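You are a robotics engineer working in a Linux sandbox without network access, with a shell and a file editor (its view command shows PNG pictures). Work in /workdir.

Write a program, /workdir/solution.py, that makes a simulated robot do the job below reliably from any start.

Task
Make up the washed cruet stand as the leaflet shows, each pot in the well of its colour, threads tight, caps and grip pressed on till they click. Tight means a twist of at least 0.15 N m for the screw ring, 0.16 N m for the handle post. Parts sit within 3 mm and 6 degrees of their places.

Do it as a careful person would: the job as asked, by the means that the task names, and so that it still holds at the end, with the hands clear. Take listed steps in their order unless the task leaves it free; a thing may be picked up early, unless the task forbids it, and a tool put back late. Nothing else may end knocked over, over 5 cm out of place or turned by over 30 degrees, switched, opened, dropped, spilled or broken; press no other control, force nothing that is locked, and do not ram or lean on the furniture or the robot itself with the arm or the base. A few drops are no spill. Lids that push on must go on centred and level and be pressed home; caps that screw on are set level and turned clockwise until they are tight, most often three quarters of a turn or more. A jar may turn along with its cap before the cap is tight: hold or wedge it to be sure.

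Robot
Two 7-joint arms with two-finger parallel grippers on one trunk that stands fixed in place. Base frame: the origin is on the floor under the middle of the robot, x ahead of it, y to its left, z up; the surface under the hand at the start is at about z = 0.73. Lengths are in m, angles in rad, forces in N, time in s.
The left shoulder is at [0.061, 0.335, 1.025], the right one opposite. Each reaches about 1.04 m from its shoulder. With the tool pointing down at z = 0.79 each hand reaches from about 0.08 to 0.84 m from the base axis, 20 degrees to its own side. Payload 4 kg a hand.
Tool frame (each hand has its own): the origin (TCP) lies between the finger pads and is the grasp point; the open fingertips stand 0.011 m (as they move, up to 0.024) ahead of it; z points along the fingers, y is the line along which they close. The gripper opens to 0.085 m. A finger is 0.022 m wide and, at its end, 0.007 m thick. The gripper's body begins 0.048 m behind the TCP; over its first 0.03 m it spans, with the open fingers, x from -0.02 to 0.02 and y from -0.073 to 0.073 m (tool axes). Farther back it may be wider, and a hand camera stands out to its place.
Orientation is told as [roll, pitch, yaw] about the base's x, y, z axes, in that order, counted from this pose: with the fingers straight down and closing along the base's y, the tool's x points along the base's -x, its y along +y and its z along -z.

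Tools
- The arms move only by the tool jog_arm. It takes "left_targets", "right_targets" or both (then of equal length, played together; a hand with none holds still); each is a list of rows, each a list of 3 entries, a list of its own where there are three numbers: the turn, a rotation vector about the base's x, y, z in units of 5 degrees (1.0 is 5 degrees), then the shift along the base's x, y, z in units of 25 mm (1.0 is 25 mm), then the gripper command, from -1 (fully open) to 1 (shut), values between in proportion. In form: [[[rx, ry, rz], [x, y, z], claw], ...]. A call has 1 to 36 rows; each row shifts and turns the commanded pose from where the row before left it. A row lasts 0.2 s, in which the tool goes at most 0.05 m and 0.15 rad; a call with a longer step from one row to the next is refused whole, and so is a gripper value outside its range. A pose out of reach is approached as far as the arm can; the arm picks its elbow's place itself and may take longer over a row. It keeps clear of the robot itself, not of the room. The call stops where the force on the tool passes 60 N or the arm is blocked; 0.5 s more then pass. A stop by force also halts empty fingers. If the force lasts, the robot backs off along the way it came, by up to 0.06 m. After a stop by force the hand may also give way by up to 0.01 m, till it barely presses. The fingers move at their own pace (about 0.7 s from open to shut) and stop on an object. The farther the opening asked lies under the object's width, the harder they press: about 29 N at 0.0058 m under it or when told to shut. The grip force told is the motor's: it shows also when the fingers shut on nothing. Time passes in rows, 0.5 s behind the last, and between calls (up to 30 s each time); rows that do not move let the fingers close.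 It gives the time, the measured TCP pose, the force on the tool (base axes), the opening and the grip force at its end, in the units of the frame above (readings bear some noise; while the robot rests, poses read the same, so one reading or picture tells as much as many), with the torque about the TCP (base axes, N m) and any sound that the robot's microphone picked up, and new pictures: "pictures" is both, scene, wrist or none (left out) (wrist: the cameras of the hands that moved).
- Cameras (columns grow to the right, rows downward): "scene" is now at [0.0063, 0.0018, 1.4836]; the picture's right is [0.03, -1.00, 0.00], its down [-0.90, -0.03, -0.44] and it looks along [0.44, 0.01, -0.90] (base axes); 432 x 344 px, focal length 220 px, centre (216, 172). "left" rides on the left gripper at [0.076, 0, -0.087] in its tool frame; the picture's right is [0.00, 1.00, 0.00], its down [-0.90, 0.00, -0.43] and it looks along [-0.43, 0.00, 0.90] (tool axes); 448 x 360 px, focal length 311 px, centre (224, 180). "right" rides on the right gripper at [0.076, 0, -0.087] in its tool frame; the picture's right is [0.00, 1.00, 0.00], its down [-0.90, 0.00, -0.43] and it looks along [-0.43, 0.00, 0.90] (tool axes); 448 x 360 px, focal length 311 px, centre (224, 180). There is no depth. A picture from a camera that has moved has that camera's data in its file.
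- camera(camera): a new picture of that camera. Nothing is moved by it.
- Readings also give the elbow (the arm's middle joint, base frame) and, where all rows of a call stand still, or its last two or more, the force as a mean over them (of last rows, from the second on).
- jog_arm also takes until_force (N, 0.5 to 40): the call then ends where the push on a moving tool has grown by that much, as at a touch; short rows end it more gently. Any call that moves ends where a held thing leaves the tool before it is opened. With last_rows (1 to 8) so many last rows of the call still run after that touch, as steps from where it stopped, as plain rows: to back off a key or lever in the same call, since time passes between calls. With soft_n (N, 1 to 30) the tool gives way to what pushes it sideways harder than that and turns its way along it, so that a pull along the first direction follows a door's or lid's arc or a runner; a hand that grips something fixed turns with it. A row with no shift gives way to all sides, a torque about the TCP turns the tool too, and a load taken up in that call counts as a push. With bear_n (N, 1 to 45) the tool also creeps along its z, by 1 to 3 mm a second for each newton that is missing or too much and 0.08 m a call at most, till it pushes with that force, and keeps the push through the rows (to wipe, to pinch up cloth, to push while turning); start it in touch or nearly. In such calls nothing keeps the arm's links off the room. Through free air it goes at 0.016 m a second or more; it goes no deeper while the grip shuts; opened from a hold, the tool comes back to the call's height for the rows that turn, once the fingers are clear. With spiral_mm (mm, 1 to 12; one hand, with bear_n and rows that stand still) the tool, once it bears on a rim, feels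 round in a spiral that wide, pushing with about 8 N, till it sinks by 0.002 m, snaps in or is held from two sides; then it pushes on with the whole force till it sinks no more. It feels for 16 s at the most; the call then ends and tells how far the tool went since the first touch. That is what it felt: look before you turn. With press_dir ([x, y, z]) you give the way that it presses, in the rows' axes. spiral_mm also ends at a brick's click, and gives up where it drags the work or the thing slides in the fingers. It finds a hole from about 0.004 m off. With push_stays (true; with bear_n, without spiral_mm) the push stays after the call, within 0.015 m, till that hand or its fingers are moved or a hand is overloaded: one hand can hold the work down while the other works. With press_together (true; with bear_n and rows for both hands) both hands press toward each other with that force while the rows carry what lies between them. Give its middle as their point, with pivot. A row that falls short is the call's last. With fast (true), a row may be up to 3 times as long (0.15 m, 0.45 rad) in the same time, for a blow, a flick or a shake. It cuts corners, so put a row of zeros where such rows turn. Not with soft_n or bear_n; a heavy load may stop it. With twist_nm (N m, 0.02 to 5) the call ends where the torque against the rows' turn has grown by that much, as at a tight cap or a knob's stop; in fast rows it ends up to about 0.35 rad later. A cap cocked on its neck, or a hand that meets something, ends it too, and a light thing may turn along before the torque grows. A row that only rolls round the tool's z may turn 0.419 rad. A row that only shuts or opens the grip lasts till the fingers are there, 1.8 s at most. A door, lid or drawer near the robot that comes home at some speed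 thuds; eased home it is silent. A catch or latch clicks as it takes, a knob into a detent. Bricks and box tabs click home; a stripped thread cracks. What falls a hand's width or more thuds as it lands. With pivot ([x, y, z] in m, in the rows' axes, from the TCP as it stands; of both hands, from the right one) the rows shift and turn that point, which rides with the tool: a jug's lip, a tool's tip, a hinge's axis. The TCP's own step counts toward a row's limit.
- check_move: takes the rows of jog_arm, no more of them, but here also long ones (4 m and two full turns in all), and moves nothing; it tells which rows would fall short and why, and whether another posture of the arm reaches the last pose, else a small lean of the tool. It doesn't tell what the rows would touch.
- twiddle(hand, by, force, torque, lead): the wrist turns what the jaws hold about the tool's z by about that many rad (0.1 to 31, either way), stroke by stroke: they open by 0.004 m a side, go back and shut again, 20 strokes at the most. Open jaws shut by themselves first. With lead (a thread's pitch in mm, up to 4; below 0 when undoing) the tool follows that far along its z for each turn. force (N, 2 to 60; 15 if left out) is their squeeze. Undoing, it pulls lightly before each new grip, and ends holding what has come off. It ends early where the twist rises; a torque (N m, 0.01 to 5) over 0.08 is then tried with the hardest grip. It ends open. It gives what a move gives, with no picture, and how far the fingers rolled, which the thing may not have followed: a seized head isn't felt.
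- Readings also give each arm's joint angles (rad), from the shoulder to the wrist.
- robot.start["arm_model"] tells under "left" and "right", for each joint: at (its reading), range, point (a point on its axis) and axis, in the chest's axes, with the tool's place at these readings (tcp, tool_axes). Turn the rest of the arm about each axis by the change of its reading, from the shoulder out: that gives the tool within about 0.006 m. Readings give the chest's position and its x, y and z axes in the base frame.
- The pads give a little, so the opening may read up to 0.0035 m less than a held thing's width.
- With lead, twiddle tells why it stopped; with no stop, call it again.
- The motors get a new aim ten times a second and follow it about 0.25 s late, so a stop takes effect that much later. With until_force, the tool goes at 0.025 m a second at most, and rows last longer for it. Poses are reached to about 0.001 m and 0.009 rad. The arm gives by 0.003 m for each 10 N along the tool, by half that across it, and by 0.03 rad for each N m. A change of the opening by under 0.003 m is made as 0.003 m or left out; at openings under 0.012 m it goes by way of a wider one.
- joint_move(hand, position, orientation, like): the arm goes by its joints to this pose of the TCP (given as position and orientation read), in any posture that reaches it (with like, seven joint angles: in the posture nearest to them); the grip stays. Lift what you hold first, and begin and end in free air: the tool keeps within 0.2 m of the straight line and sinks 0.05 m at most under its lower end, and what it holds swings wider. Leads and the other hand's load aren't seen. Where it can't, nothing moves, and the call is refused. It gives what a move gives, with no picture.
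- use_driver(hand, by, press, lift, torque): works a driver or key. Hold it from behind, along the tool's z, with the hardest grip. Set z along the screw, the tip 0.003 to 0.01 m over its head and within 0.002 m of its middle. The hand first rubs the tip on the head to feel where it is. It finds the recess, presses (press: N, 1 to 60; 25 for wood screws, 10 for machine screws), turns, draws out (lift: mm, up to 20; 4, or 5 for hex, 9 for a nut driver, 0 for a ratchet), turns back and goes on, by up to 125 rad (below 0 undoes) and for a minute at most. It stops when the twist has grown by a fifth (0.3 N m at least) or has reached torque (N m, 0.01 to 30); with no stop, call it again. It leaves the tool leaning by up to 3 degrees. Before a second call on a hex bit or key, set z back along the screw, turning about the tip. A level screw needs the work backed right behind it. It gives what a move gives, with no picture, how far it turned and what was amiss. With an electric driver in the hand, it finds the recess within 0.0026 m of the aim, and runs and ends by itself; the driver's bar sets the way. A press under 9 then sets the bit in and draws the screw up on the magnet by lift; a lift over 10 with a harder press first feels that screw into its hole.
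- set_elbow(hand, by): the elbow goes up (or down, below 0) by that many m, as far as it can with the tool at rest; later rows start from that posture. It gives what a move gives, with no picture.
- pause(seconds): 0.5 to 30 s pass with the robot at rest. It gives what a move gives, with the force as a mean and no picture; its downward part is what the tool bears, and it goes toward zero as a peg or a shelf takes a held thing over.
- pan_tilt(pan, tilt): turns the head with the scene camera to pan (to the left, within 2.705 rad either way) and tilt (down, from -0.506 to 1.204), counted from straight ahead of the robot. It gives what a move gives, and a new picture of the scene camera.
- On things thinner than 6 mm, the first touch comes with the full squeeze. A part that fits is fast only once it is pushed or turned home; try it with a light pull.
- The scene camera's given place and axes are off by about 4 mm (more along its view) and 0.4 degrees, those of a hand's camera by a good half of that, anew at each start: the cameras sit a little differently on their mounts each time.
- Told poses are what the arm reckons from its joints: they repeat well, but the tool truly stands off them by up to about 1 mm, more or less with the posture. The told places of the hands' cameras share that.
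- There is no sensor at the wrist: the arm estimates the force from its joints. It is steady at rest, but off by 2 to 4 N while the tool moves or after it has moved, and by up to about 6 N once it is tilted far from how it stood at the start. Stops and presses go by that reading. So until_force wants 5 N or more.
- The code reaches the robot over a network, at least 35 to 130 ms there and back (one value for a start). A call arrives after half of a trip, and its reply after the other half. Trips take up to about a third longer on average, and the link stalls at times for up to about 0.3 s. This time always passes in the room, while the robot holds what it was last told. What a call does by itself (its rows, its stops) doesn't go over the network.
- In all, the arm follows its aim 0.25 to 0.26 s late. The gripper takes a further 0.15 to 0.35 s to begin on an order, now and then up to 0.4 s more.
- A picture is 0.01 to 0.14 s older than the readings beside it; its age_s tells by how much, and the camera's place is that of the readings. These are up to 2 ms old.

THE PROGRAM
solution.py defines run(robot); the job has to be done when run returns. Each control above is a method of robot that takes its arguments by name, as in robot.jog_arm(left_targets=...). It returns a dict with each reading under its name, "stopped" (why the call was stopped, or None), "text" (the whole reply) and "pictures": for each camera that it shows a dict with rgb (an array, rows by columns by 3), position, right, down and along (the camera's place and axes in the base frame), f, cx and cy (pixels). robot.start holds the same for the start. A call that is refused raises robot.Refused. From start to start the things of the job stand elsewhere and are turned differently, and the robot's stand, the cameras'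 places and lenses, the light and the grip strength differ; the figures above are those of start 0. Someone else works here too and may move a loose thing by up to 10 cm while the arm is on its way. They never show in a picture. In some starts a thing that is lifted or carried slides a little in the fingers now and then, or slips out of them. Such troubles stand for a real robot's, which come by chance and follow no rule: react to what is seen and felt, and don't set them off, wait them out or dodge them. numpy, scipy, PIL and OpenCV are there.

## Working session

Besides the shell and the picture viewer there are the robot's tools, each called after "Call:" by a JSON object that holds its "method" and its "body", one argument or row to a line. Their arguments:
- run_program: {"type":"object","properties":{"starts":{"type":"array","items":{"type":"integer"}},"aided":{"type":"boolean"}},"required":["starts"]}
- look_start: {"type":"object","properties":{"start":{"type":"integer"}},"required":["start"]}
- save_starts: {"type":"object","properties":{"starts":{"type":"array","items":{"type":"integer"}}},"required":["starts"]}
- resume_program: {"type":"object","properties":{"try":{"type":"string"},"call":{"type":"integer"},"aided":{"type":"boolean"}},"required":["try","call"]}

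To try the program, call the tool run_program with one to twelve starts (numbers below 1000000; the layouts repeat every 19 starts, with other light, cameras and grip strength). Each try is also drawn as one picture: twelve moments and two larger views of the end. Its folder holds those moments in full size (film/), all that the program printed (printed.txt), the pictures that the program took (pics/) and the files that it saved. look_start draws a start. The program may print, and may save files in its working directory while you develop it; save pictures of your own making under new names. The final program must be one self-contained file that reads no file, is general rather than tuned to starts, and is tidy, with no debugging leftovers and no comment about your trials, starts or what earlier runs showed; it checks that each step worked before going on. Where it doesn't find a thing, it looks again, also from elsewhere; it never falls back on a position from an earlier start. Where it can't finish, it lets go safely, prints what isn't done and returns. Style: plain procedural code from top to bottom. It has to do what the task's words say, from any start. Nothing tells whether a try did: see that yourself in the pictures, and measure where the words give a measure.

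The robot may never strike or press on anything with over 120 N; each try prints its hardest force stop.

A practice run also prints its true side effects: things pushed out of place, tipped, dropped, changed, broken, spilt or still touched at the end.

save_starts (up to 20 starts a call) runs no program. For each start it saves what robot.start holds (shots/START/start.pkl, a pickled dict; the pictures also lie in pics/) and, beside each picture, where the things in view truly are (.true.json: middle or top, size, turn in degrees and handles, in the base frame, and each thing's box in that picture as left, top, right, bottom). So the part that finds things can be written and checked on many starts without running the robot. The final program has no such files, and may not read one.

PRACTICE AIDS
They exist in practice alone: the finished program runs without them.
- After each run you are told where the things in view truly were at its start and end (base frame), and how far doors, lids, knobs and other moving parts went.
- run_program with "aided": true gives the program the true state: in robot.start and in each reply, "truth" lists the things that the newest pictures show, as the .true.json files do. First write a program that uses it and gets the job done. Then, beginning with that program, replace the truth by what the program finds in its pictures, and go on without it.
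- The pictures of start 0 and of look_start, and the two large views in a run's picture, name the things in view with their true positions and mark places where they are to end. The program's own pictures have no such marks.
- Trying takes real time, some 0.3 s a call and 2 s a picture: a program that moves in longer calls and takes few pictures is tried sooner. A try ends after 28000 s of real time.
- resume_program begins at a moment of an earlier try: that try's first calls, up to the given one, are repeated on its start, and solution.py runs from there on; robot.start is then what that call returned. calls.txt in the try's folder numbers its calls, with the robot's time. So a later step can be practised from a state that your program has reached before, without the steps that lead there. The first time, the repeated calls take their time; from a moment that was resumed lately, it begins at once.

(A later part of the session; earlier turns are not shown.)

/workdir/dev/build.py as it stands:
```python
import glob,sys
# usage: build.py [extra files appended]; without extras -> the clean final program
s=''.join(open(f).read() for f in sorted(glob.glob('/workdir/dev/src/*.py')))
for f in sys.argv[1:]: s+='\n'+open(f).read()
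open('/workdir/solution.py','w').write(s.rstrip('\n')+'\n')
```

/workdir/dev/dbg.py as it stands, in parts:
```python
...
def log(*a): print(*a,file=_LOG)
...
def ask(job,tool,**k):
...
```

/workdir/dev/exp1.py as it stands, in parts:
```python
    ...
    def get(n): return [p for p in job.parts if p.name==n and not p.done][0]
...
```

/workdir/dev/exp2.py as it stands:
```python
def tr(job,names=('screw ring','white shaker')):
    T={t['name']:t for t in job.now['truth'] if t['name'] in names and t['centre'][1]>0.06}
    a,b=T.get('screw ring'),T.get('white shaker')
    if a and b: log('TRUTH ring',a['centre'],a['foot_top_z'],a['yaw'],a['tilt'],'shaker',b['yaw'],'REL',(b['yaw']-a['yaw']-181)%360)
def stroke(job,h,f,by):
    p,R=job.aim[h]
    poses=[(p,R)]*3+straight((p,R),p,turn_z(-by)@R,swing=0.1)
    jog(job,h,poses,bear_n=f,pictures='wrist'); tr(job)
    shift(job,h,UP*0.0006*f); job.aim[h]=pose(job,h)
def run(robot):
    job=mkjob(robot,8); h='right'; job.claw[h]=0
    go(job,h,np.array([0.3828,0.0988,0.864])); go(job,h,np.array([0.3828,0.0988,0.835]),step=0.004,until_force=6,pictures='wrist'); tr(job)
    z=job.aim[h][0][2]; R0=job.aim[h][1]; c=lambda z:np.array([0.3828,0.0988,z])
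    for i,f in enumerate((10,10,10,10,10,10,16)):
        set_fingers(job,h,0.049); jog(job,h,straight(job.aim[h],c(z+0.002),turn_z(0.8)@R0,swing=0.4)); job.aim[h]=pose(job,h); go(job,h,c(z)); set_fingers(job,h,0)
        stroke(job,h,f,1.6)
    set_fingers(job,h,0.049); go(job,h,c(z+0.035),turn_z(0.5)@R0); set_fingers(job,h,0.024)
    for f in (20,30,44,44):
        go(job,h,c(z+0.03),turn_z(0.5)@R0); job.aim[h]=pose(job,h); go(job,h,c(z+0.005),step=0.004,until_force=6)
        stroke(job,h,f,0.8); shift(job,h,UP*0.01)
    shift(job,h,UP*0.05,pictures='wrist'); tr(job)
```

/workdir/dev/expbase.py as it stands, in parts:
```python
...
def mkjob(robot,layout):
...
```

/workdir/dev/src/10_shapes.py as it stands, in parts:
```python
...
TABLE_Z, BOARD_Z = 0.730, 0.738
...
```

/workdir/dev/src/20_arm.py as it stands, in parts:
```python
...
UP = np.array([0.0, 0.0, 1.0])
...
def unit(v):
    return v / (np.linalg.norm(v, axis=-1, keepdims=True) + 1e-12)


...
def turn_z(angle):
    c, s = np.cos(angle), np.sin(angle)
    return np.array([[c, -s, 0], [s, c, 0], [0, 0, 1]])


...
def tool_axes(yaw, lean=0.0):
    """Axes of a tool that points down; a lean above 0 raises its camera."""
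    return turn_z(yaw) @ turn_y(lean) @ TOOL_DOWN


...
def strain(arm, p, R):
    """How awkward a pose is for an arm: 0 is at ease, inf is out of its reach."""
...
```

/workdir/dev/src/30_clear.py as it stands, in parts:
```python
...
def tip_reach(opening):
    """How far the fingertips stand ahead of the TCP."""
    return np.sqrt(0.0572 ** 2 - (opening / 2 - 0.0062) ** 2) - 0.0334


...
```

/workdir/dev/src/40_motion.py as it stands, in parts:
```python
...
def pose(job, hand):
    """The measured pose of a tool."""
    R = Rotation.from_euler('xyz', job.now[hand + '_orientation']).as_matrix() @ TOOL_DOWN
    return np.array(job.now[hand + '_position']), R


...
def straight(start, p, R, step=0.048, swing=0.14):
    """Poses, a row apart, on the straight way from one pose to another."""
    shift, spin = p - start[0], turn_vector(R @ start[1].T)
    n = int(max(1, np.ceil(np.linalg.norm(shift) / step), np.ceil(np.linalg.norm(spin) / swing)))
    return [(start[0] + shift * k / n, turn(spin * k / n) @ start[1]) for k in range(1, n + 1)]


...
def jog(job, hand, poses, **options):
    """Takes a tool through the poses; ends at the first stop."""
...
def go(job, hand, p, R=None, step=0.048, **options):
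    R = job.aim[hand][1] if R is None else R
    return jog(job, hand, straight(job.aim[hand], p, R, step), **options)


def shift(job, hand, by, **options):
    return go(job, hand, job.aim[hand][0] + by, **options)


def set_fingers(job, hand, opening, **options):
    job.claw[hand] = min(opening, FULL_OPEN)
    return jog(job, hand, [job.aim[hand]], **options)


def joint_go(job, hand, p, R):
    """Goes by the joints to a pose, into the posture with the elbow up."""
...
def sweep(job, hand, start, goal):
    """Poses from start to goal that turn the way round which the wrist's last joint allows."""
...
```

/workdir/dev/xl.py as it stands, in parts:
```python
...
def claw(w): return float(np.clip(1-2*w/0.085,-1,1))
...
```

Call:
{"method": "resume_program", "body": {
  "try": "009_start8",
  "call": 163,
  "aided": true
}}

```text
start 8: the program ran to its end; ended at 621 s after 68 calls; force stops 0; side effects: none; picture: runs/011_start8/film.png
truly, at the start (base frame, m): cruet tray middle [0.42, -0.01, 0.755], turned -90.0 degrees; brown cruet middle [0.315, 0.272, 0.783], turned 72.0 degrees; pourer middle [0.522, 0.399, 0.754], turned -87.0 degrees; green cruet middle [0.559, 0.313, 0.783], turned 70.0 degrees; pourer middle [0.57, 0.413, 0.754], turned 76.0 degrees; white shaker middle [0.57, -0.344, 0.771], turned 82.0 degrees; sifter middle [0.55, -0.097, 0.745], turned -11.0 degrees; blue shaker middle [0.555, -0.469, 0.771], turned -163.0 degrees; sifter middle [0.324, -0.302, 0.745], turned -122.0 degrees; red chilli pot middle [0.446, 0.365, 0.76], turned -1.0 degrees; steel liner middle [0.407, 0.252, 0.764], turned 81.0 degrees; red lid middle [0.337, 0.187, 0.752], turned -112.0 degrees; yellow toothpick pot middle [0.368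, -0.466, 0.768], turned -106.0 degrees; dust cap middle [0.392, 0.449, 0.757], turned -107.0 degrees; dust cap middle [0.353, 0.395, 0.757], turned 98.0 degrees; screw ring middle [0.55, -0.277, 0.748], turned -87.0 degrees
truly, at the end (base frame, m): cruet tray middle [0.422, -0.01, 0.755], turned -91.0 degrees; brown cruet middle [0.464, 0.074, 0.801], turned 77.0 degrees; green cruet middle [0.461, -0.096, 0.801], turned 70.0 degrees; pourer middle [0.463, 0.074, 0.852], turned 74.0 degrees; white shaker middle [0.384, 0.099, 0.789], turned 90.0 degrees; sifter middle [0.382, 0.029, 0.822], turned -8.0 degrees; blue shaker middle [0.382, 0.029, 0.789], turned -151.0 degrees; sifter middle [0.384, 0.099, 0.822], turned -125.0 degrees; red chilli pot middle [0.38, -0.113, 0.778], turned -1.0 degrees; steel liner middle [0.38, -0.113, 0.787], turned 41.0 degrees; red lid middle [0.337, 0.187, 0.752], turned -112.0 degrees; yellow toothpick pot middle [0.381, -0.04, 0.786], turned 173.0 degrees; dust cap middle [0.392, 0.449, 0.757], turned -107.0 degrees; dust cap middle [0.353, 0.395, 0.757], turned 98.0 degrees; screw ring middle [0.384, 0.099, 0.825], turned -180.0 degrees; screw ring middle [0.302, -0.116, 0.748], turned 175.0 degrees
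```

```bash
cd /workdir; sed -e 's/ q\[[^]]*\]//' runs/011_start8/out.txt | grep -A2 "bear_n" | grep -v "^--" | sed -e "s/, 'pictures': 'wrist'//" | cut -c1-250
```

```text
   #7 514s  r n20 p[0.384 0.0991 0.8442] o[0.003 0.005 -3.063] F[1.9 -2.5 10.2] M[-0.08 -0.02 0.19] w40.7 {'bear_n': 10} 
TRUTH ring [0.383, 0.099, 0.829] [0.819, 0.838] -177.0 0 shaker 93.0 REL 89.0
   #8 514s  r n1 p[0.3829 0.0985 0.8446] o[0.002 0.009 -3.065] F[2.0 -0.2 0.3] M[-0.02 -0.31 0.08] w40.7  
   #13 524s  r n19 p[0.3835 0.0987 0.8443] o[0.002 0.0 -3.068] F[-1.9 -0.6 8.7] M[-0.33 -0.2 0.11] w40.7 {'bear_n': 10} 
TRUTH ring [0.383, 0.099, 0.828] [0.818, 0.838] 93.0 0 shaker 93.0 REL 179.0
   #14 525s  r n1 p[0.3832 0.0983 0.8444] o[0.0 0.0 -3.068] F[0.2 0.8 -0.6] M[-0.05 -0.25 0.01] w40.7  
   #19 536s  r n19 p[0.3835 0.0987 0.8445] o[0.0 -0.002 -3.059] F[-0.6 -1.2 11.7] M[-0.07 -0.15 0.1] w40.7 {'bear_n': 10} 
TRUTH ring [0.383, 0.099, 0.828] [0.818, 0.837] 3.0 0 shaker 92.0 REL 268.0
   #20 536s  r n1 p[0.3835 0.0985 0.8446] o[0.001 -0.002 -3.059] F[1.0 0.7 1.6] M[0.0 -0.1 0.07] w40.7  
   #25 546s  r n20 p[0.3837 0.0988 0.8453] o[0.004 0.003 -3.068] F[0.3 -2.1 9.5] M[-0.29 0.16 0.08] w40.7 {'bear_n': 10} 
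TRUTH ring [0.383, 0.099, 0.827] [0.817, 0.837] -88.0 0 shaker 91.0 REL 358.0
   #26 547s  r n1 p[0.3835 0.0986 0.8455] o[0.004 0.005 -3.07] F[3.3 -0.3 -0.3] M[-0.15 0.18 0.05] w40.7  
   #31 558s  r n20 p[0.3835 0.0987 0.8447] o[-0.002 0.0 -3.061] F[0.3 -1.6 8.9] M[0.11 -0.06 0.03] w40.7 {'bear_n': 10} 
TRUTH ring [0.383, 0.099, 0.827] [0.817, 0.836] -177.0 0 shaker 91.0 REL 87.0
   #32 558s  r n1 p[0.3834 0.0982 0.8448] o[-0.007 -0.004 -3.061] F[0.2 -0.9 -0.7] M[0.02 0.07 0.09] w40.7  
   #37 569s  r n20 p[0.3838 0.0988 0.8445] o[0.0 0.002 -3.063] F[2.2 -2.0 10.8] M[0.14 0.15 0.07] w40.7 {'bear_n': 10} 
TRUTH ring [0.383, 0.099, 0.826] [0.816, 0.836] 92.0 0 shaker 90.0 REL 177.0
   #38 570s  r n1 p[0.3834 0.0984 0.8446] o[0.001 0.005 -3.065] F[2.3 -0.9 1.0] M[0.12 0.09 0.08] w40.7  
   #43 580s  r n20 p[0.3844 0.0994 0.8437] o[0.004 0.0 -3.063] F[-0.2 -5.4 17.1] M[-0.01 -0.03 0.1] w40.3 {'bear_n': 16} 
TRUTH ring [0.383, 0.099, 0.826] [0.816, 0.836] 4.0 0 shaker 90.0 REL 265.0
   #44 581s  r n1 p[0.3842 0.0987 0.844] o[0.0 0.002 -3.063] F[1.0 -1.9 2.8] M[0.02 -0.29 0.06] w40.3  
   #50 592s  r n11 p[0.3838 0.0996 0.8591] o[0.002 0.002 -2.561] F[-1.9 -5.7 19.8] M[0.0 -0.13 0.02] w24.8 {'bear_n': 20} 
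TRUTH ring [0.383, 0.099, 0.825] [0.815, 0.835] -41.0 0 shaker 90.0 REL 310.0
   #51 592s  r n1 p[0.383 0.0991 0.8598] o[-0.005 -0.005 -2.56] F[-0.4 0.8 2.4] M[0.08 -0.19 -0.08] w24.1  
   #55 600s  r n11 p[0.3837 0.1012 0.8588] o[0.006 0.01 -2.567] F[-1.0 -7.2 31.4] M[0.05 0.21 0.11] w22.0 {'bear_n': 30} 
TRUTH ring [0.383, 0.1, 0.825] [0.815, 0.835] -88.0 1 shaker 90.0 REL 357.0
   #56 601s  r n1 p[0.3824 0.1 0.8594] o[0.007 0.003 -2.566] F[1.0 1.1 0.9] M[-0.04 0.19 0.02] w20.5  ['stopped in row 1 (right hand): the held thing left the tool; the commanded pose is now the measured one']
   #60 608s  r n11 p[0.3834 0.1003 0.8587] o[0.002 0.01 -2.566] F[-7.4 -10.5 45.7] M[-0.3 -0.03 -0.03] w23.0 {'bear_n': 44} 
TRUTH ring [0.384, 0.1, 0.825] [0.815, 0.835] -134.0 1 shaker 90.0 REL 43.0
   #61 609s  r n1 p[0.3827 0.0992 0.8594] o[-0.004 0.002 -2.566] F[1.0 1.9 1.4] M[0.0 0.0 0.01] w20.9  ['stopped in row 1 (right hand): the held thing left the tool; the commanded pose is now the measured one']
   #65 618s  r n11 p[0.3834 0.1006 0.8578] o[0.007 0.009 -2.566] F[-5.6 -9.5 42.6] M[-0.34 -0.2 0.01] w26.6 {'bear_n': 44} 
TRUTH ring [0.384, 0.1, 0.825] [0.814, 0.835] -180.0 1 shaker 90.0 REL 89.0
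   #66 619s  r n1 p[0.3824 0.0997 0.8587] o[-0.004 0.002 -2.565] F[-0.3 -1.6 -1.2] M[0.31 -0.07 0.0] w23.8  ['stopped in row 1 (right hand): the held thing left the tool; the commanded pose is now the measured one']
```

```bash
cd /workdir; tail -3 runs/011_start8/calls.txt; python3 - <<'E'
s=open('/workdir/dev/exp2.py').read()
s=s[:s.index('def run(')]+'''def run(robot):
    job=mkjob(robot,8); h='right'; job.claw[h]=0.049
    z=0.841; R0=tool_axes(-2.264); c=lambda z:np.array([0.3835,0.099,z])
    set_fingers(job,h,0.049); go(job,h,c(0.88),turn_z(0.4)@R0)
    for i,f in enumerate((10,10,10,10,10,10,16)):
        set_fingers(job,h,0.049); jog(job,h,straight(job.aim[h],c(z+0.002),turn_z(0.4)@R0,swing=0.4)); job.aim[h]=pose(job,h); go(job,h,c(z)); set_fingers(job,h,0)
        stroke(job,h,f,0.8)
    set_fingers(job,h,0.049); go(job,h,c(z+0.035),turn_z(0.5)@R0); set_fingers(job,h,0.024)
    for f in (20,30,44):
        go(job,h,c(z+0.03),turn_z(0.5)@R0); job.aim[h]=pose(job,h); go(job,h,c(z+0.005),step=0.004,until_force=6)
        stroke(job,h,f,0.8); shift(job,h,UP*0.01)
    shift(job,h,UP*0.05,pictures='wrist'); tr(job)
'''
open('/workdir/dev/exp2.py','w').write(s)
E
python3 dev/build.py dev/dbg.py dev/expbase.py dev/exp2.py
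```

```text
229 618.9 s jog_arm
230 619.7 s jog_arm
231 620.7 s jog_arm
```

Call:
{"method": "resume_program", "body": {
  "try": "011_start8",
  "call": 231,
  "aided": true
}}

```text
start 8: the program ran to its end; ended at 715 s after 63 calls; force stops 0; side effects: none; picture: runs/012_start8/film.png
truly, at the start (base frame, m): cruet tray middle [0.42, -0.01, 0.755], turned -90.0 degrees; brown cruet middle [0.315, 0.272, 0.783], turned 72.0 degrees; pourer middle [0.522, 0.399, 0.754], turned -87.0 degrees; green cruet middle [0.559, 0.313, 0.783], turned 70.0 degrees; pourer middle [0.57, 0.413, 0.754], turned 76.0 degrees; white shaker middle [0.57, -0.344, 0.771], turned 82.0 degrees; sifter middle [0.55, -0.097, 0.745], turned -11.0 degrees; blue shaker middle [0.555, -0.469, 0.771], turned -163.0 degrees; sifter middle [0.324, -0.302, 0.745], turned -122.0 degrees; red chilli pot middle [0.446, 0.365, 0.76], turned -1.0 degrees; steel liner middle [0.407, 0.252, 0.764], turned 81.0 degrees; red lid middle [0.337, 0.187, 0.752], turned -112.0 degrees; yellow toothpick pot middle [0.368, -0.466, 0.768], turned -106.0 degrees; dust cap middle [0.392, 0.449, 0.757], turned -107.0 degrees; dust cap middle [0.353, 0.395, 0.757], turned 98.0 degrees; screw ring middle [0.55, -0.277, 0.748], turned -87.0 degrees
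truly, at the end (base frame, m): cruet tray middle [0.422, -0.01, 0.755], turned -91.0 degrees; brown cruet middle [0.464, 0.075, 0.801], turned 77.0 degrees; green cruet middle [0.461, -0.096, 0.801], turned 70.0 degrees; pourer middle [0.463, 0.074, 0.852], turned 74.0 degrees; white shaker middle [0.383, 0.099, 0.789], turned 24.0 degrees; sifter middle [0.382, 0.029, 0.822], turned -8.0 degrees; blue shaker middle [0.382, 0.029, 0.789], turned -151.0 degrees; sifter middle [0.382, 0.099, 0.822], turned 168.0 degrees; red chilli pot middle [0.38, -0.113, 0.778], turned -1.0 degrees; steel liner middle [0.38, -0.113, 0.787], turned 41.0 degrees; red lid middle [0.337, 0.187, 0.752], turned -112.0 degrees; yellow toothpick pot middle [0.381, -0.039, 0.786], turned 173.0 degrees; dust cap middle [0.392, 0.449, 0.757], turned -107.0 degrees; dust cap middle [0.353, 0.395, 0.757], turned 98.0 degrees; screw ring middle [0.383, 0.099, 0.823], turned -169.0 degrees; screw ring middle [0.302, -0.116, 0.748], turned 175.0 degrees
```

```bash
cd /workdir; sed -e 's/ q\[[^]]*\]//' runs/012_start8/out.txt | grep -A2 "bear_n" | grep -v "^--" | sed -e "s/, 'pictures': 'wrist'//" | cut -c1-200; grep -c heard runs/012_start8/out.txt
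```

```text
   #7 631s  r n11 p[0.3842 0.0994 0.8411] o[0.0 0.005 -2.667] F[-2.9 -3.7 11.7] M[0.06 -0.31 0.02] w42.1 {'bear_n': 10} 
TRUTH ring [0.384, 0.099, 0.824] [0.815, 0.834] 134.0 0 shaker 90.0 REL 135.0
   #8 632s  r n1 p[0.3841 0.0992 0.8412] o[0.002 0.005 -2.667] F[-2.4 -1.3 2.1] M[0.13 -0.32 0.0] w42.1  
   #13 640s  r n11 p[0.3834 0.0989 0.8402] o[-0.005 0.002 -2.661] F[-1.4 -2.8 8.3] M[0.05 -0.11 0.1] w40.7 {'bear_n': 10} 
TRUTH ring [0.384, 0.099, 0.824] [0.814, 0.834] 89.0 0 shaker 90.0 REL 180.0
   #14 641s  r n1 p[0.3835 0.0988 0.8403] o[-0.005 0.0 -2.661] F[-1.6 -0.2 -2.3] M[0.0 -0.29 0.11] w40.7  
   #19 649s  r n11 p[0.3841 0.0995 0.8405] o[0.0 0.002 -2.662] F[-1.2 -2.2 9.5] M[0.15 -0.23 0.02] w42.1 {'bear_n': 10} 
TRUTH ring [0.384, 0.099, 0.824] [0.814, 0.834] 43.0 0 shaker 89.0 REL 225.0
   #20 650s  r n1 p[0.384 0.0994 0.8406] o[0.002 0.002 -2.662] F[-0.5 -0.6 -0.1] M[0.21 -0.12 0.06] w42.1  
   #25 658s  r n11 p[0.3839 0.0994 0.8408] o[0.002 0.002 -2.669] F[0.8 -2.1 9.6] M[-0.09 0.14 0.05] w40.3 {'bear_n': 10} 
TRUTH ring [0.383, 0.099, 0.824] [0.814, 0.833] -3.0 0 shaker 89.0 REL 271.0
   #26 658s  r n1 p[0.3839 0.0993 0.8409] o[0.002 -0.002 -2.669] F[-0.2 -0.3 -1.0] M[-0.07 0.04 0.02] w40.3  
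   #31 666s  r n11 p[0.3834 0.0993 0.8409] o[0.004 0.003 -2.656] F[0.4 -3.2 9.9] M[0.14 0.32 0.01] w42.1 {'bear_n': 10} 
TRUTH ring [0.383, 0.099, 0.823] [0.814, 0.833] -48.0 0 shaker 88.0 REL 315.0
   #32 667s  r n1 p[0.3833 0.0991 0.841] o[0.002 0.002 -2.658] F[0.9 -1.3 -0.4] M[0.33 0.27 -0.01] w42.1  
   #37 675s  r n11 p[0.3833 0.0992 0.8403] o[0.0 -0.004 -2.663] F[-1.5 -2.7 10.5] M[-0.08 -0.05 0.17] w40.7 {'bear_n': 10} 
TRUTH ring [0.383, 0.099, 0.823] [0.813, 0.833] -94.0 0 shaker 88.0 REL 1.0
   #38 676s  r n1 p[0.3833 0.0991 0.8404] o[0.0 -0.004 -2.665] F[-0.5 -0.2 0.1] M[0.07 -0.1 0.08] w40.7  
   #43 684s  r n11 p[0.3844 0.0999 0.8333] o[-0.002 0.005 -2.665] F[2.1 -3.0 12.1] M[0.14 0.43 0.16] w40.3 {'bear_n': 16} 
TRUTH ring [0.383, 0.099, 0.823] [0.813, 0.833] -123.0 0 shaker 64.0 REL 6.0
   #44 684s  r n1 p[0.3841 0.0991 0.8338] o[-0.002 0.009 -2.667] F[2.1 0.3 -2.0] M[0.23 0.06 0.04] w40.3  
   #50 694s  r n11 p[0.3843 0.1016 0.8569] o[0.004 0.007 -2.56] F[0.7 -0.4 18.4] M[-0.01 -0.08 0.22] w24.5 {'bear_n': 20} 
TRUTH ring [0.383, 0.099, 0.823] [0.813, 0.833] -158.0 0 shaker 32.0 REL 9.0
   #51 695s  r n1 p[0.3836 0.0997 0.8578] o[0.002 -0.002 -2.562] F[0.2 1.8 0.5] M[0.09 -0.06 0.02] w24.1  
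   #55 703s  r n11 p[0.3874 0.1014 0.8569] o[0.004 0.017 -2.564] F[3.2 -1.4 29.0] M[-0.19 -0.04 0.01] w22.0 {'bear_n': 30} 
TRUTH ring [0.383, 0.099, 0.823] [0.813, 0.833] -164.0 0 shaker 28.0 REL 11.0
   #56 704s  r n1 p[0.3828 0.0987 0.8573] o[-0.005 0.002 -2.564] F[0.0 0.7 0.4] M[0.15 -0.22 0.09] w23.8  ['stopped in row 1 (right hand): the held thing left the tool; the commanded pose is now the m
   #60 712s  r n11 p[0.3893 0.1021 0.8547] o[0.005 0.025 -2.564] F[3.7 -4.4 42.5] M[-0.3 -0.05 0.11] w31.0 {'bear_n': 44} 
TRUTH ring [0.383, 0.099, 0.823] [0.813, 0.833] -168.0 0 shaker 25.0 REL 12.0
   #61 713s  r n1 p[0.3856 0.1 0.8578] o[-0.002 0.007 -2.565] F[0.5 1.1 -0.9] M[-0.08 0.13 0.01] w24.5  ['stopped in row 1 (right hand): the held thing left the tool; the commanded pose is now the mea
0
```

```bash
cd /workdir; python3 - <<'E'
s=open('/workdir/dev/exp2.py').read()
s=s[:s.index('def stroke(')]+'''def stroke(job,h,f,by,comp=0.):
    p,R=job.aim[h]; d=job.arms[h].shoulder-p; d[2]=0; q=p+unit(d)*comp*f
    poses=[(p+(q-p)*k/4,R) for k in (1,2,3,4,4,4)]+straight((q,R),q,turn_z(-by)@R,swing=0.06)
    jog(job,h,poses+poses[-1:]*3,bear_n=f,pictures='wrist'); tr(job)
    shift(job,h,UP*0.0006*f); job.aim[h]=pose(job,h)
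def run(robot):
    job=mkjob(robot,8); h='right'; job.claw[h]=0.049
    z=0.841; R0=tool_axes(-2.264); c=lambda z:np.array([0.383,0.099,z])
    set_fingers(job,h,0.049); go(job,h,c(0.88),turn_z(0.9)@R0)
    for i in range(5):
        p,R=job.aim[h]; poses=straight((p,R),p,turn_z(-0.3)@R,swing=0.06); jog(job,h,poses+poses[-1:]*3); log('FREE',job.now['right_moment'])
    for i,f in enumerate((10,10,10,13,13,13)):
        set_fingers(job,h,0.049); jog(job,h,straight(job.aim[h],c(z+0.002),turn_z(0.2)@R0,swing=0.4)); job.aim[h]=pose(job,h); go(job,h,c(z)); set_fingers(job,h,0)
        stroke(job,h,f,0.35,0.00006)
    set_fingers(job,h,0.049); go(job,h,c(z+0.035),turn_z(0.2)@R0); set_fingers(job,h,0.033)
    for f in (20,20,30,30,40,40):
        go(job,h,c(z+0.03),turn_z(0.2)@R0); job.aim[h]=pose(job,h); go(job,h,c(z+0.03)); go(job,h,c(z+0.005),step=0.004,until_force=6)
        stroke(job,h,f,0.35,0.00006); shift(job,h,UP*0.01)
    shift(job,h,UP*0.05,pictures='wrist'); tr(job)
'''
open('/workdir/dev/exp2.py','w').write(s)
E
python3 dev/build.py dev/dbg.py dev/expbase.py dev/exp2.py
```

```text
(no output)
```

Call:
{"method": "resume_program", "body": {
  "try": "012_start8",
  "call": 269,
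  "aided": true
}}

```text
start 8: the program crashed; ended at 692 s after 9 calls; force stops 0; side effects: none; picture: runs/013_start8/film.png
truly, at the start (base frame, m): cruet tray middle [0.42, -0.01, 0.755], turned -90.0 degrees; brown cruet middle [0.315, 0.272, 0.783], turned 72.0 degrees; pourer middle [0.522, 0.399, 0.754], turned -87.0 degrees; green cruet middle [0.559, 0.313, 0.783], turned 70.0 degrees; pourer middle [0.57, 0.413, 0.754], turned 76.0 degrees; white shaker middle [0.57, -0.344, 0.771], turned 82.0 degrees; sifter middle [0.55, -0.097, 0.745], turned -11.0 degrees; blue shaker middle [0.555, -0.469, 0.771], turned -163.0 degrees; sifter middle [0.324, -0.302, 0.745], turned -122.0 degrees; red chilli pot middle [0.446, 0.365, 0.76], turned -1.0 degrees; steel liner middle [0.407, 0.252, 0.764], turned 81.0 degrees; red lid middle [0.337, 0.187, 0.752], turned -112.0 degrees; yellow toothpick pot middle [0.368, -0.466, 0.768], turned -106.0 degrees; dust cap middle [0.392, 0.449, 0.757], turned -107.0 degrees; dust cap middle [0.353, 0.395, 0.757], turned 98.0 degrees; screw ring middle [0.55, -0.277, 0.748], turned -87.0 degrees
truly, at the end (base frame, m): cruet tray middle [0.422, -0.01, 0.755], turned -91.0 degrees; brown cruet middle [0.464, 0.074, 0.801], turned 77.0 degrees; pourer middle [0.463, 0.074, 0.852], turned 74.0 degrees; white shaker middle [0.383, 0.099, 0.789], turned 88.0 degrees; sifter middle [0.382, 0.029, 0.822], turned -8.0 degrees; blue shaker middle [0.382, 0.029, 0.789], turned -151.0 degrees; sifter middle [0.383, 0.099, 0.822], turned -128.0 degrees; red lid middle [0.337, 0.187, 0.752], turned -112.0 degrees; yellow toothpick pot middle [0.381, -0.04, 0.786], turned 173.0 degrees; dust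 cap middle [0.392, 0.449, 0.757], turned -107.0 degrees; dust cap middle [0.353, 0.395, 0.757], turned 98.0 degrees; screw ring middle [0.383, 0.099, 0.823], turned -94.0 degrees; screw ring middle [0.302, -0.116, 0.748], turned 175.0 degrees; handle post middle [0.462, -0.011, 0.83], turned -39.0 degrees; beige prep board middle [0.4, -0.01, 0.734], turned -90.0 degrees
Traceback (most recent call last):
  File "solution.py", line 491, in run
    set_fingers(job,h,0.049); jog(job,h,straight(job.aim[h],c(z+0.002),turn_z(0.2)@R0,swing=0.4)); job.aim[h]=pose(job,h); go(job,h,c(z)); set_fingers(job,h,0)
                              ~~~^^^^^^^^^^^^^^^^^^^^^^^^^^^^^^^^^^^^^^^^^^^^^^^^^^^^^^^^^^^^^^^^
  File "solution.py", line 307, in jog
    reply = ask(job, 'jog_arm', **{hand + '_targets': rows_for(job, hand, batch)}, **wanted)
  File "solution.py", line 421, in ask
    try: r=_ask(job,tool,**k)
           ~~~~^^^^^^^^^^^^^^
  File "solution.py", line 258, in ask
    reply = getattr(job.robot, tool)(**arguments)
Refused: row 1 steps farther than a row can; nothing moved
```

```bash
cd /workdir; sed -e 's/ q\[[^]]*\]//' runs/013_start8/out.txt | grep -E "bear_n|TRUTH|FREE" | grep -v "^--" | sed -e "s/, 'pictures': 'wrist'//" | cut -c1-200; grep -c heard runs/013_start8/out.txt
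```

```text
FREE [0.24, -0.1, -0.04]
FREE [0.16, 0.31, 0.04]
FREE [-0.08, -0.2, 0.07]
FREE [-0.01, -0.11, 0.04]
FREE [0.01, 0.09, 0.04]
0
```

```bash
cd /workdir; sed -i 's/,swing=0.4))/))/' dev/exp2.py; python3 dev/build.py dev/dbg.py dev/expbase.py dev/exp2.py
```

```text
(no output)
```

Call:
{"method": "resume_program", "body": {
  "try": "012_start8",
  "call": 269,
  "aided": true
}}

```text
start 8: the program ran to its end; ended at 813 s after 83 calls; force stops 0; side effects: none; picture: runs/014_start8/film.png
truly, at the start (base frame, m): cruet tray middle [0.42, -0.01, 0.755], turned -90.0 degrees; brown cruet middle [0.315, 0.272, 0.783], turned 72.0 degrees; pourer middle [0.522, 0.399, 0.754], turned -87.0 degrees; green cruet middle [0.559, 0.313, 0.783], turned 70.0 degrees; pourer middle [0.57, 0.413, 0.754], turned 76.0 degrees; white shaker middle [0.57, -0.344, 0.771], turned 82.0 degrees; sifter middle [0.55, -0.097, 0.745], turned -11.0 degrees; blue shaker middle [0.555, -0.469, 0.771], turned -163.0 degrees; sifter middle [0.324, -0.302, 0.745], turned -122.0 degrees; red chilli pot middle [0.446, 0.365, 0.76], turned -1.0 degrees; steel liner middle [0.407, 0.252, 0.764], turned 81.0 degrees; red lid middle [0.337, 0.187, 0.752], turned -112.0 degrees; yellow toothpick pot middle [0.368, -0.466, 0.768], turned -106.0 degrees; dust cap middle [0.392, 0.449, 0.757], turned -107.0 degrees; dust cap middle [0.353, 0.395, 0.757], turned 98.0 degrees; screw ring middle [0.55, -0.277, 0.748], turned -87.0 degrees
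truly, at the end (base frame, m): cruet tray middle [0.422, -0.01, 0.755], turned -91.0 degrees; brown cruet middle [0.464, 0.075, 0.801], turned 77.0 degrees; green cruet middle [0.461, -0.096, 0.801], turned 70.0 degrees; pourer middle [0.463, 0.075, 0.852], turned 74.0 degrees; white shaker middle [0.383, 0.1, 0.789], turned -81.0 degrees; sifter middle [0.382, 0.029, 0.822], turned -8.0 degrees; blue shaker middle [0.382, 0.03, 0.789], turned -151.0 degrees; sifter middle [0.384, 0.1, 0.822], turned 62.0 degrees; red chilli pot middle [0.38, -0.113, 0.778], turned -1.0 degrees; steel liner middle [0.38, -0.113, 0.787], turned 40.0 degrees; red lid middle [0.337, 0.187, 0.752], turned -112.0 degrees; yellow toothpick pot middle [0.381, -0.039, 0.786], turned 173.0 degrees; dust cap middle [0.392, 0.449, 0.757], turned -107.0 degrees; dust cap middle [0.353, 0.395, 0.757], turned 98.0 degrees; screw ring middle [0.383, 0.1, 0.823], turned 86.0 degrees; handle post middle [0.462, -0.011, 0.83], turned -39.0 degrees
```

```bash
cd /workdir; sed -e 's/ q\[[^]]*\]//' runs/014_start8/out.txt | grep -E "bear_n|TRUTH|FREE" | grep -v "^--" | sed -e "s/, 'pictures': 'wrist'//" | cut -c1-200; grep -c heard runs/014_start8/out.txt
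```

```text
FREE [0.26, -0.18, -0.05]
FREE [0.19, 0.24, 0.02]
FREE [0.03, -0.14, 0.12]
FREE [-0.11, 0.0, 0.04]
FREE [0.08, 0.09, -0.03]
   #12 699s  r n15 p[0.3832 0.0996 0.8401] o[0.0 0.005 -2.412] F[-0.8 -1.3 10.7] M[0.08 -0.15 -0.04] w40.7 {'bear_n': 10} 
TRUTH ring [0.383, 0.099, 0.823] [0.813, 0.833] -110.0 0 shaker 77.0 REL 6.0
   #18 709s  r n15 p[0.3838 0.0994 0.8405] o[-0.003 0.003 -2.414] F[0.1 0.9 9.7] M[0.01 0.08 -0.05] w41.8 {'bear_n': 10} 
TRUTH ring [0.384, 0.099, 0.823] [0.813, 0.833] -130.0 0 shaker 57.0 REL 6.0
   #24 718s  r n15 p[0.3828 0.099 0.8408] o[0.004 0.002 -2.416] F[0.7 -3.3 9.1] M[0.47 0.19 0.07] w41.8 {'bear_n': 10} 
TRUTH ring [0.383, 0.099, 0.823] [0.813, 0.833] -149.0 0 shaker 38.0 REL 6.0
   #30 728s  r n15 p[0.3831 0.0991 0.8413] o[0.0 0.005 -2.414] F[0.2 -0.8 13.3] M[-0.26 0.15 0.09] w40.3 {'bear_n': 13} 
TRUTH ring [0.383, 0.099, 0.823] [0.813, 0.833] -169.0 0 shaker 19.0 REL 7.0
   #36 737s  r n15 p[0.3829 0.099 0.8413] o[0.002 0.002 -2.409] F[-0.6 -1.0 13.1] M[-0.05 -0.01 0.06] w41.8 {'bear_n': 13} 
TRUTH ring [0.383, 0.099, 0.823] [0.813, 0.833] 172.0 0 shaker 0.0 REL 7.0
   #42 747s  r n15 p[0.3838 0.1003 0.8378] o[0.003 0.005 -2.414] F[-0.7 -0.8 13.8] M[0.06 -0.11 -0.03] w40.7 {'bear_n': 13} 
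TRUTH ring [0.383, 0.099, 0.823] [0.813, 0.833] 161.0 0 shaker -11.0 REL 7.0
   #50 758s  r n15 p[0.3836 0.1006 0.8568] o[0.001 0.01 -2.41] F[0.3 0.2 19.6] M[-0.14 -0.03 0.02] w29.9 {'bear_n': 20} 
TRUTH ring [0.383, 0.099, 0.823] [0.813, 0.833] 145.0 0 shaker -26.0 REL 8.0
   #56 768s  r n15 p[0.3836 0.1003 0.856] o[0.0 0.007 -2.41] F[-0.6 -2.9 20.6] M[0.09 0.11 0.11] w32.0 {'bear_n': 20} 
TRUTH ring [0.383, 0.099, 0.823] [0.813, 0.833] 129.0 0 shaker -42.0 REL 8.0
   #62 779s  r n15 p[0.3839 0.1005 0.8541] o[0.005 0.012 -2.414] F[0.1 -3.0 29.4] M[0.13 -0.03 0.09] w40.3 {'bear_n': 30} 
TRUTH ring [0.383, 0.099, 0.823] [0.813, 0.833] 121.0 0 shaker -48.0 REL 10.0
   #68 788s  r n15 p[0.3834 0.1003 0.8559] o[0.006 0.012 -2.407] F[-0.1 -2.5 30.4] M[-0.33 0.05 0.14] w32.8 {'bear_n': 30} 
TRUTH ring [0.383, 0.099, 0.823] [0.813, 0.833] 104.0 0 shaker -63.0 REL 12.0
   #74 799s  r n15 p[0.3845 0.1012 0.854] o[0.014 0.016 -2.414] F[2.3 -2.5 37.0] M[-0.4 0.07 0.2] w40.3 {'bear_n': 40} 
TRUTH ring [0.383, 0.099, 0.823] [0.813, 0.833] 96.0 0 shaker -71.0 REL 12.0
   #80 810s  r n15 p[0.3841 0.1015 0.855] o[0.005 0.012 -2.408] F[0.2 -3.0 41.1] M[-0.26 0.23 -0.09] w35.3 {'bear_n': 40} 
TRUTH ring [0.383, 0.1, 0.823] [0.813, 0.833] 86.0 0 shaker -81.0 REL 12.0
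TRUTH ring [0.383, 0.1, 0.823] [0.813, 0.833] 86.0 0 shaker -81.0 REL 12.0
0
```

```bash
cd /workdir
cat > dev/exp3.py <<'E'
def tr(job,names=('screw ring','white shaker')):
    T={t['name']:t for t in job.now['truth'] if t['name'] in names and t['centre'][1]>0.06}
    a,b=T.get('screw ring'),T.get('white shaker')
    if a and b: log('TRUTH ring',a['centre'],a['foot_top_z'],a['yaw'],a['tilt'],'shaker',b['yaw'],'REL',(b['yaw']-a['yaw']-181)%360)
def run(robot):
    job=mkjob(robot,8); h='right'; job.claw[h]=0.049; g='left'
    z=0.841; R0=tool_axes(np.pi/2+0.3); c=lambda z:np.array([0.383,0.099,z])
    set_fingers(job,h,0.049); go(job,h,c(0.90)); job.aim[h]=pose(job,h); jog(job,h,sweep(job,h,job.aim[h],(c(0.90),R0))); job.aim[h]=pose(job,h); go(job,h,c(z),R0); set_fingers(job,h,0)
    Rg=tool_axes(np.pi/2,np.radians(72)); pg=c(BOARD_Z+0.050)-Rg[:,2]*(tip_reach(0.04)-0.009)
    log('strain',strain(job.arms[g],pg,Rg),strain(job.arms[g],pg-0.08*Rg[:,2],Rg))
    job.claw[g]=0.056; set_fingers(job,g,0.056)
    log(joint_go(job,g,pg-0.08*Rg[:,2]+0.1*UP,Rg)); go(job,g,pg-0.08*Rg[:,2]); go(job,g,pg,step=0.015,pictures='both'); set_fingers(job,g,0,pictures='both'); tr(job)
    for i in range(14):
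        p,R=job.aim[h]; R=turn_z(-0.045)@R; jog(job,h,[(p,R)]*4,pictures='wrist'); tr(job); M=[job.now['right_moment'][2],job.now['left_moment']]
        log('M',M,[ask(job,'pause',seconds=1.0)['right_moment'][2] for k in range(2)])
    set_fingers(job,g,0.056); set_fingers(job,h,0.049); shift(job,h,UP*0.05,pictures='wrist'); tr(job)
E
python3 dev/build.py dev/dbg.py dev/expbase.py dev/exp3.py
```

```text
(no output)
```

Call:
{"method": "resume_program", "body": {
  "try": "012_start8",
  "call": 269,
  "aided": true
}}

```text
start 8: the program ran to its end; ended at 772 s after 55 calls; force stops 0; side effects: none; picture: runs/015_start8/film.png
truly, at the start (base frame, m): cruet tray middle [0.42, -0.01, 0.755], turned -90.0 degrees; brown cruet middle [0.315, 0.272, 0.783], turned 72.0 degrees; pourer middle [0.522, 0.399, 0.754], turned -87.0 degrees; green cruet middle [0.559, 0.313, 0.783], turned 70.0 degrees; pourer middle [0.57, 0.413, 0.754], turned 76.0 degrees; white shaker middle [0.57, -0.344, 0.771], turned 82.0 degrees; sifter middle [0.55, -0.097, 0.745], turned -11.0 degrees; blue shaker middle [0.555, -0.469, 0.771], turned -163.0 degrees; sifter middle [0.324, -0.302, 0.745], turned -122.0 degrees; red chilli pot middle [0.446, 0.365, 0.76], turned -1.0 degrees; steel liner middle [0.407, 0.252, 0.764], turned 81.0 degrees; red lid middle [0.337, 0.187, 0.752], turned -112.0 degrees; yellow toothpick pot middle [0.368, -0.466, 0.768], turned -106.0 degrees; dust cap middle [0.392, 0.449, 0.757], turned -107.0 degrees; dust cap middle [0.353, 0.395, 0.757], turned 98.0 degrees; screw ring middle [0.55, -0.277, 0.748], turned -87.0 degrees
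truly, at the end (base frame, m): cruet tray middle [0.422, -0.01, 0.755], turned -91.0 degrees; brown cruet middle [0.464, 0.074, 0.801], turned 77.0 degrees; green cruet middle [0.461, -0.096, 0.801], turned 70.0 degrees; pourer middle [0.463, 0.074, 0.852], turned 74.0 degrees; white shaker middle [0.384, 0.099, 0.789], turned 79.0 degrees; sifter middle [0.382, 0.029, 0.822], turned -8.0 degrees; blue shaker middle [0.382, 0.029, 0.789], turned -151.0 degrees; sifter middle [0.384, 0.099, 0.822], turned -139.0 degrees; red chilli pot middle [0.38, -0.113, 0.778], turned -1.0 degrees; steel liner middle [0.38, -0.113, 0.787], turned 41.0 degrees; red lid middle [0.337, 0.187, 0.752], turned -112.0 degrees; yellow toothpick pot middle [0.381, -0.039, 0.786], turned 173.0 degrees; screw ring middle [0.384, 0.099, 0.823], turned -121.0 degrees; handle post middle [0.462, -0.011, 0.83], turned -39.0 degrees; wooden grip middle [0.493, -0.437, 0.756], turned 84.0 degrees; beige prep board middle [0.4, -0.01, 0.734], turned -90.0 degrees
```

```bash
cd /workdir; head -18 runs/015_start8/out.txt | cut -c1-260; grep -E "^M|TRUTH|heard|stopped" runs/015_start8/out.txt | cut -c1-200
```

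```text
   #1 677s  r n1 p[0.3832 0.0991 0.8404] o[0.0 -0.004 -2.665] F[-0.4 0.2 -0.2] M[0.06 -0.09 0.11] w49.0 q[0.4 1.1 -1.2 1.4 1.1 1.3 -1.2]  
   #2 678s  r n2 p[0.3831 0.0992 0.8998] o[-0.002 -0.004 -2.665] F[-0.6 0.6 -0.3] M[0.07 -0.17 0.0] w49.0 q[0.4 1.0 -1.3 1.4 1.0 1.4 -1.1]  
   #3 681s  r n13 p[0.3822 0.0991 0.9] o[-0.003 0.0 1.866] F[-0.7 -0.5 1.2] M[0.29 -0.15 -0.04] w49.0 q[0.4 0.9 -0.9 1.4 0.7 1.3 -2.7]  
   #4 682s  r n2 p[0.3834 0.099 0.8406] o[0.002 0.004 1.878] F[-0.4 0.8 -1.9] M[-0.06 -0.03 0.04] w49.0 q[0.5 0.9 -0.9 1.4 0.8 1.1 -2.8]  
   #5 684s  r n1 p[0.3835 0.0989 0.8407] o[0.002 0.004 1.877] F[-0.2 0.3 -1.7] M[0.0 0.02 0.03] w41.8 q[0.5 0.9 -0.9 1.4 0.8 1.1 -2.8]  
strain inf inf
   #6 685s  l n1 p[0.3299 0.6003 1.0299] o[-0.002 0.0 -0.722] F[-0.2 -1.5 -0.4] M[0.18 -0.34 -0.07] w56.2 q[-0.7 0.2 0.1 1.7 -0.0 1.3 -1.6]  
   #7 699s joint_move l n0 p[0.3828 0.1879 0.917] o[0.012 1.257 1.585] F[0.9 -0.1 -2.3] M[-0.52 -0.2 0.1] w56.2 q[-0.5 0.8 -0.0 2.2 -1.1 1.3 3.0]  
True
   #8 700s  l n3 p[0.3829 0.187 0.8168] o[-0.01 1.26 1.558] F[2.1 -0.4 0.2] M[0.21 -0.09 -0.07] w56.2 q[-0.6 1.1 -0.3 2.1 -1.0 1.0 3.1]  
   #9 702s  l n6 p[0.383 0.1113 0.7924] o[-0.003 1.257 1.565] F[3.5 -1.4 -0.9] M[-0.05 0.03 -0.46] w56.2 q[-0.7 1.3 -0.6 2.1 -1.1 0.6 3.1] {'pictures': 'both'} 
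   #10 704s  l n1 p[0.3841 0.1117 0.7927] o[-0.007 1.257 1.566] F[5.7 -2.1 -1.5] M[-0.14 0.06 -0.4] w40.0 q[-0.7 1.3 -0.6 2.1 -1.1 0.6 3.1] {'pictures': 'both'} 
TRUTH ring [0.383, 0.099, 0.823] [0.813, 0.833] -94.0 0 shaker 88.0 REL 1.0
   #11 705s  r n4 p[0.3832 0.0988 0.8407] o[0.003 0.005 1.831] F[-1.7 -1.2 -0.4] M[0.15 0.09 0.14] w41.8 q[0.5 0.9 -0.9 1.4 0.8 1.1 -2.8] {'pictures': 'wrist'} 
TRUTH ring [0.383, 0.099, 0.823] [0.813, 0.833] -97.0 0 shaker 87.0 REL 3.0
   #12 707s pause  {'seconds': 1.0} 
   #13 708s pause  {'seconds': 1.0} 
M [0.14, [-0.1, 0.01, -0.41]] [0.2, 0.13]
TRUTH ring [0.383, 0.099, 0.823] [0.813, 0.833] -94.0 0 shaker 88.0 REL 1.0
TRUTH ring [0.383, 0.099, 0.823] [0.813, 0.833] -97.0 0 shaker 87.0 REL 3.0
M [0.14, [-0.1, 0.01, -0.41]] [0.2, 0.13]
TRUTH ring [0.383, 0.099, 0.823] [0.813, 0.833] -100.0 0 shaker 87.0 REL 6.0
M [0.27, [-0.16, 0.1, -0.54]] [0.21, 0.17]
TRUTH ring [0.383, 0.099, 0.823] [0.813, 0.833] -102.0 0 shaker 87.0 REL 8.0
M [0.19, [-0.23, 0.26, -0.53]] [0.2, 0.15]
TRUTH ring [0.383, 0.099, 0.823] [0.813, 0.833] -105.0 0 shaker 87.0 REL 11.0
M [0.21, [-0.11, 0.16, -0.41]] [0.17, 0.12]
TRUTH ring [0.383, 0.099, 0.823] [0.813, 0.833] -107.0 1 shaker 87.0 REL 13.0
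M [0.47, [-0.24, 0.2, -0.7]] [0.38, 0.1]
TRUTH ring [0.383, 0.099, 0.823] [0.813, 0.834] -109.0 1 shaker 86.0 REL 14.0
M [0.51, [-0.21, 0.0, -0.64]] [0.13, 0.35]
TRUTH ring [0.383, 0.099, 0.823] [0.813, 0.834] -112.0 1 shaker 84.0 REL 15.0
M [0.41, [-0.24, 0.22, -0.65]] [0.16, 0.32]
TRUTH ring [0.383, 0.1, 0.824] [0.813, 0.834] -114.0 1 shaker 82.0 REL 15.0
M [0.36, [-0.16, 0.19, -0.57]] [0.05, 0.22]
TRUTH ring [0.383, 0.1, 0.824] [0.813, 0.834] -117.0 1 shaker 80.0 REL 16.0
M [0.43, [-0.22, 0.04, -0.62]] [0.37, 0.12]
TRUTH ring [0.383, 0.1, 0.824] [0.813, 0.834] -119.0 1 shaker 79.0 REL 17.0
M [0.34, [-0.11, 0.19, -0.45]] [0.14, 0.11]
TRUTH ring [0.383, 0.1, 0.824] [0.813, 0.834] -119.0 1 shaker 79.0 REL 17.0
M [0.34, [-0.16, 0.36, -0.48]] [0.08, 0.28]
TRUTH ring [0.383, 0.101, 0.824] [0.813, 0.834] -120.0 2 shaker 79.0 REL 18.0
M [0.3, [-0.29, 0.07, -0.34]] [0.19, 0.45]
TRUTH ring [0.383, 0.101, 0.824] [0.813, 0.834] -121.0 2 shaker 79.0 REL 19.0
M [0.24, [-0.45, 0.03, -0.37]] [0.01, -0.04]
TRUTH ring [0.383, 0.101, 0.824] [0.813, 0.834] -121.0 2 shaker 79.0 REL 19.0
M [0.29, [-0.46, 0.31, -0.4]] [0.2, 0.19]
TRUTH ring [0.384, 0.099, 0.823] [0.813, 0.833] -121.0 0 shaker 79.0 REL 19.0
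```

```bash
cd /workdir; python3 - <<'E'
s=open('/workdir/dev/exp3.py').read()
s=s[:s.index('def run(')]+'''def run(robot):
    job=mkjob(robot,8); h='right'; g='left'; job.claw[h]=0; job.claw[g]=0
    p,R0=job.aim[h]
    for tq in (0.08,0.12,0.15,0.15,0.2,0.25):
        jog(job,h,straight(job.aim[h],p,turn_z(0.12)@R0),pictures='wrist'); tr(job); job.aim[h]=(job.aim[h][0],turn_z(0.12)@R0); R=job.aim[h][1]
        r=jog(job,h,[(job.aim[h][0],turn_z(-0.012*k)@R) for k in range(1,37)],twist_nm=tq,pictures='wrist'); log('TWIST',tq,r['stopped']); tr(job)
        job.aim[h]=pose(job,h)
    for tq in (0.15,0.2):
        jog(job,h,straight(job.aim[h],p,turn_z(0.2)@R0),pictures='wrist'); tr(job)
        r=ask(job,'twiddle',hand=h,by=0.9,force=30,torque=tq); job.aim[h]=pose(job,h); log('TWIDDLE',tq,r['stopped']); set_fingers(job,h,0,pictures='wrist'); tr(job); R0=job.aim[h][1]
'''
open('/workdir/dev/exp3.py','w').write(s)
E
python3 dev/build.py dev/dbg.py dev/expbase.py dev/exp3.py
```

```text
(no output)
```

Call:
{"method": "resume_program", "body": {
  "try": "015_start8",
  "call": 279,
  "aided": true
}}

```text
start 8: the program ran to its end; ended at 766 s after 18 calls; force stops 0; side effects: cruet salt is still touched; cruet ring0 is still touched; picture: runs/016_start8/film.png
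truly, at the start (base frame, m): cruet tray middle [0.42, -0.01, 0.755], turned -90.0 degrees; brown cruet middle [0.315, 0.272, 0.783], turned 72.0 degrees; pourer middle [0.522, 0.399, 0.754], turned -87.0 degrees; green cruet middle [0.559, 0.313, 0.783], turned 70.0 degrees; pourer middle [0.57, 0.413, 0.754], turned 76.0 degrees; white shaker middle [0.57, -0.344, 0.771], turned 82.0 degrees; sifter middle [0.55, -0.097, 0.745], turned -11.0 degrees; blue shaker middle [0.555, -0.469, 0.771], turned -163.0 degrees; sifter middle [0.324, -0.302, 0.745], turned -122.0 degrees; red chilli pot middle [0.446, 0.365, 0.76], turned -1.0 degrees; steel liner middle [0.407, 0.252, 0.764], turned 81.0 degrees; red lid middle [0.337, 0.187, 0.752], turned -112.0 degrees; yellow toothpick pot middle [0.368, -0.466, 0.768], turned -106.0 degrees; dust cap middle [0.392, 0.449, 0.757], turned -107.0 degrees; dust cap middle [0.353, 0.395, 0.757], turned 98.0 degrees; screw ring middle [0.55, -0.277, 0.748], turned -87.0 degrees
truly, at the end (base frame, m): cruet tray middle [0.422, -0.01, 0.755], turned -91.0 degrees; brown cruet middle [0.464, 0.074, 0.801], turned 77.0 degrees; green cruet middle [0.461, -0.096, 0.801], turned 70.0 degrees; pourer middle [0.463, 0.074, 0.852], turned 74.0 degrees; white shaker middle [0.383, 0.098, 0.789], turned 86.0 degrees; sifter middle [0.382, 0.029, 0.822], turned -8.0 degrees; blue shaker middle [0.382, 0.029, 0.789], turned -151.0 degrees; sifter middle [0.382, 0.098, 0.823], turned -130.0 degrees; red chilli pot middle [0.38, -0.113, 0.778], turned -1.0 degrees; steel liner middle [0.38, -0.113, 0.787], turned 41.0 degrees; red lid middle [0.337, 0.187, 0.752], turned -112.0 degrees; yellow toothpick pot middle [0.381, -0.04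, 0.786], turned 173.0 degrees; screw ring middle [0.383, 0.099, 0.823], turned -106.0 degrees; wooden grip middle [0.493, -0.437, 0.756], turned 84.0 degrees; beige prep board middle [0.4, -0.01, 0.734], turned -90.0 degrees
```

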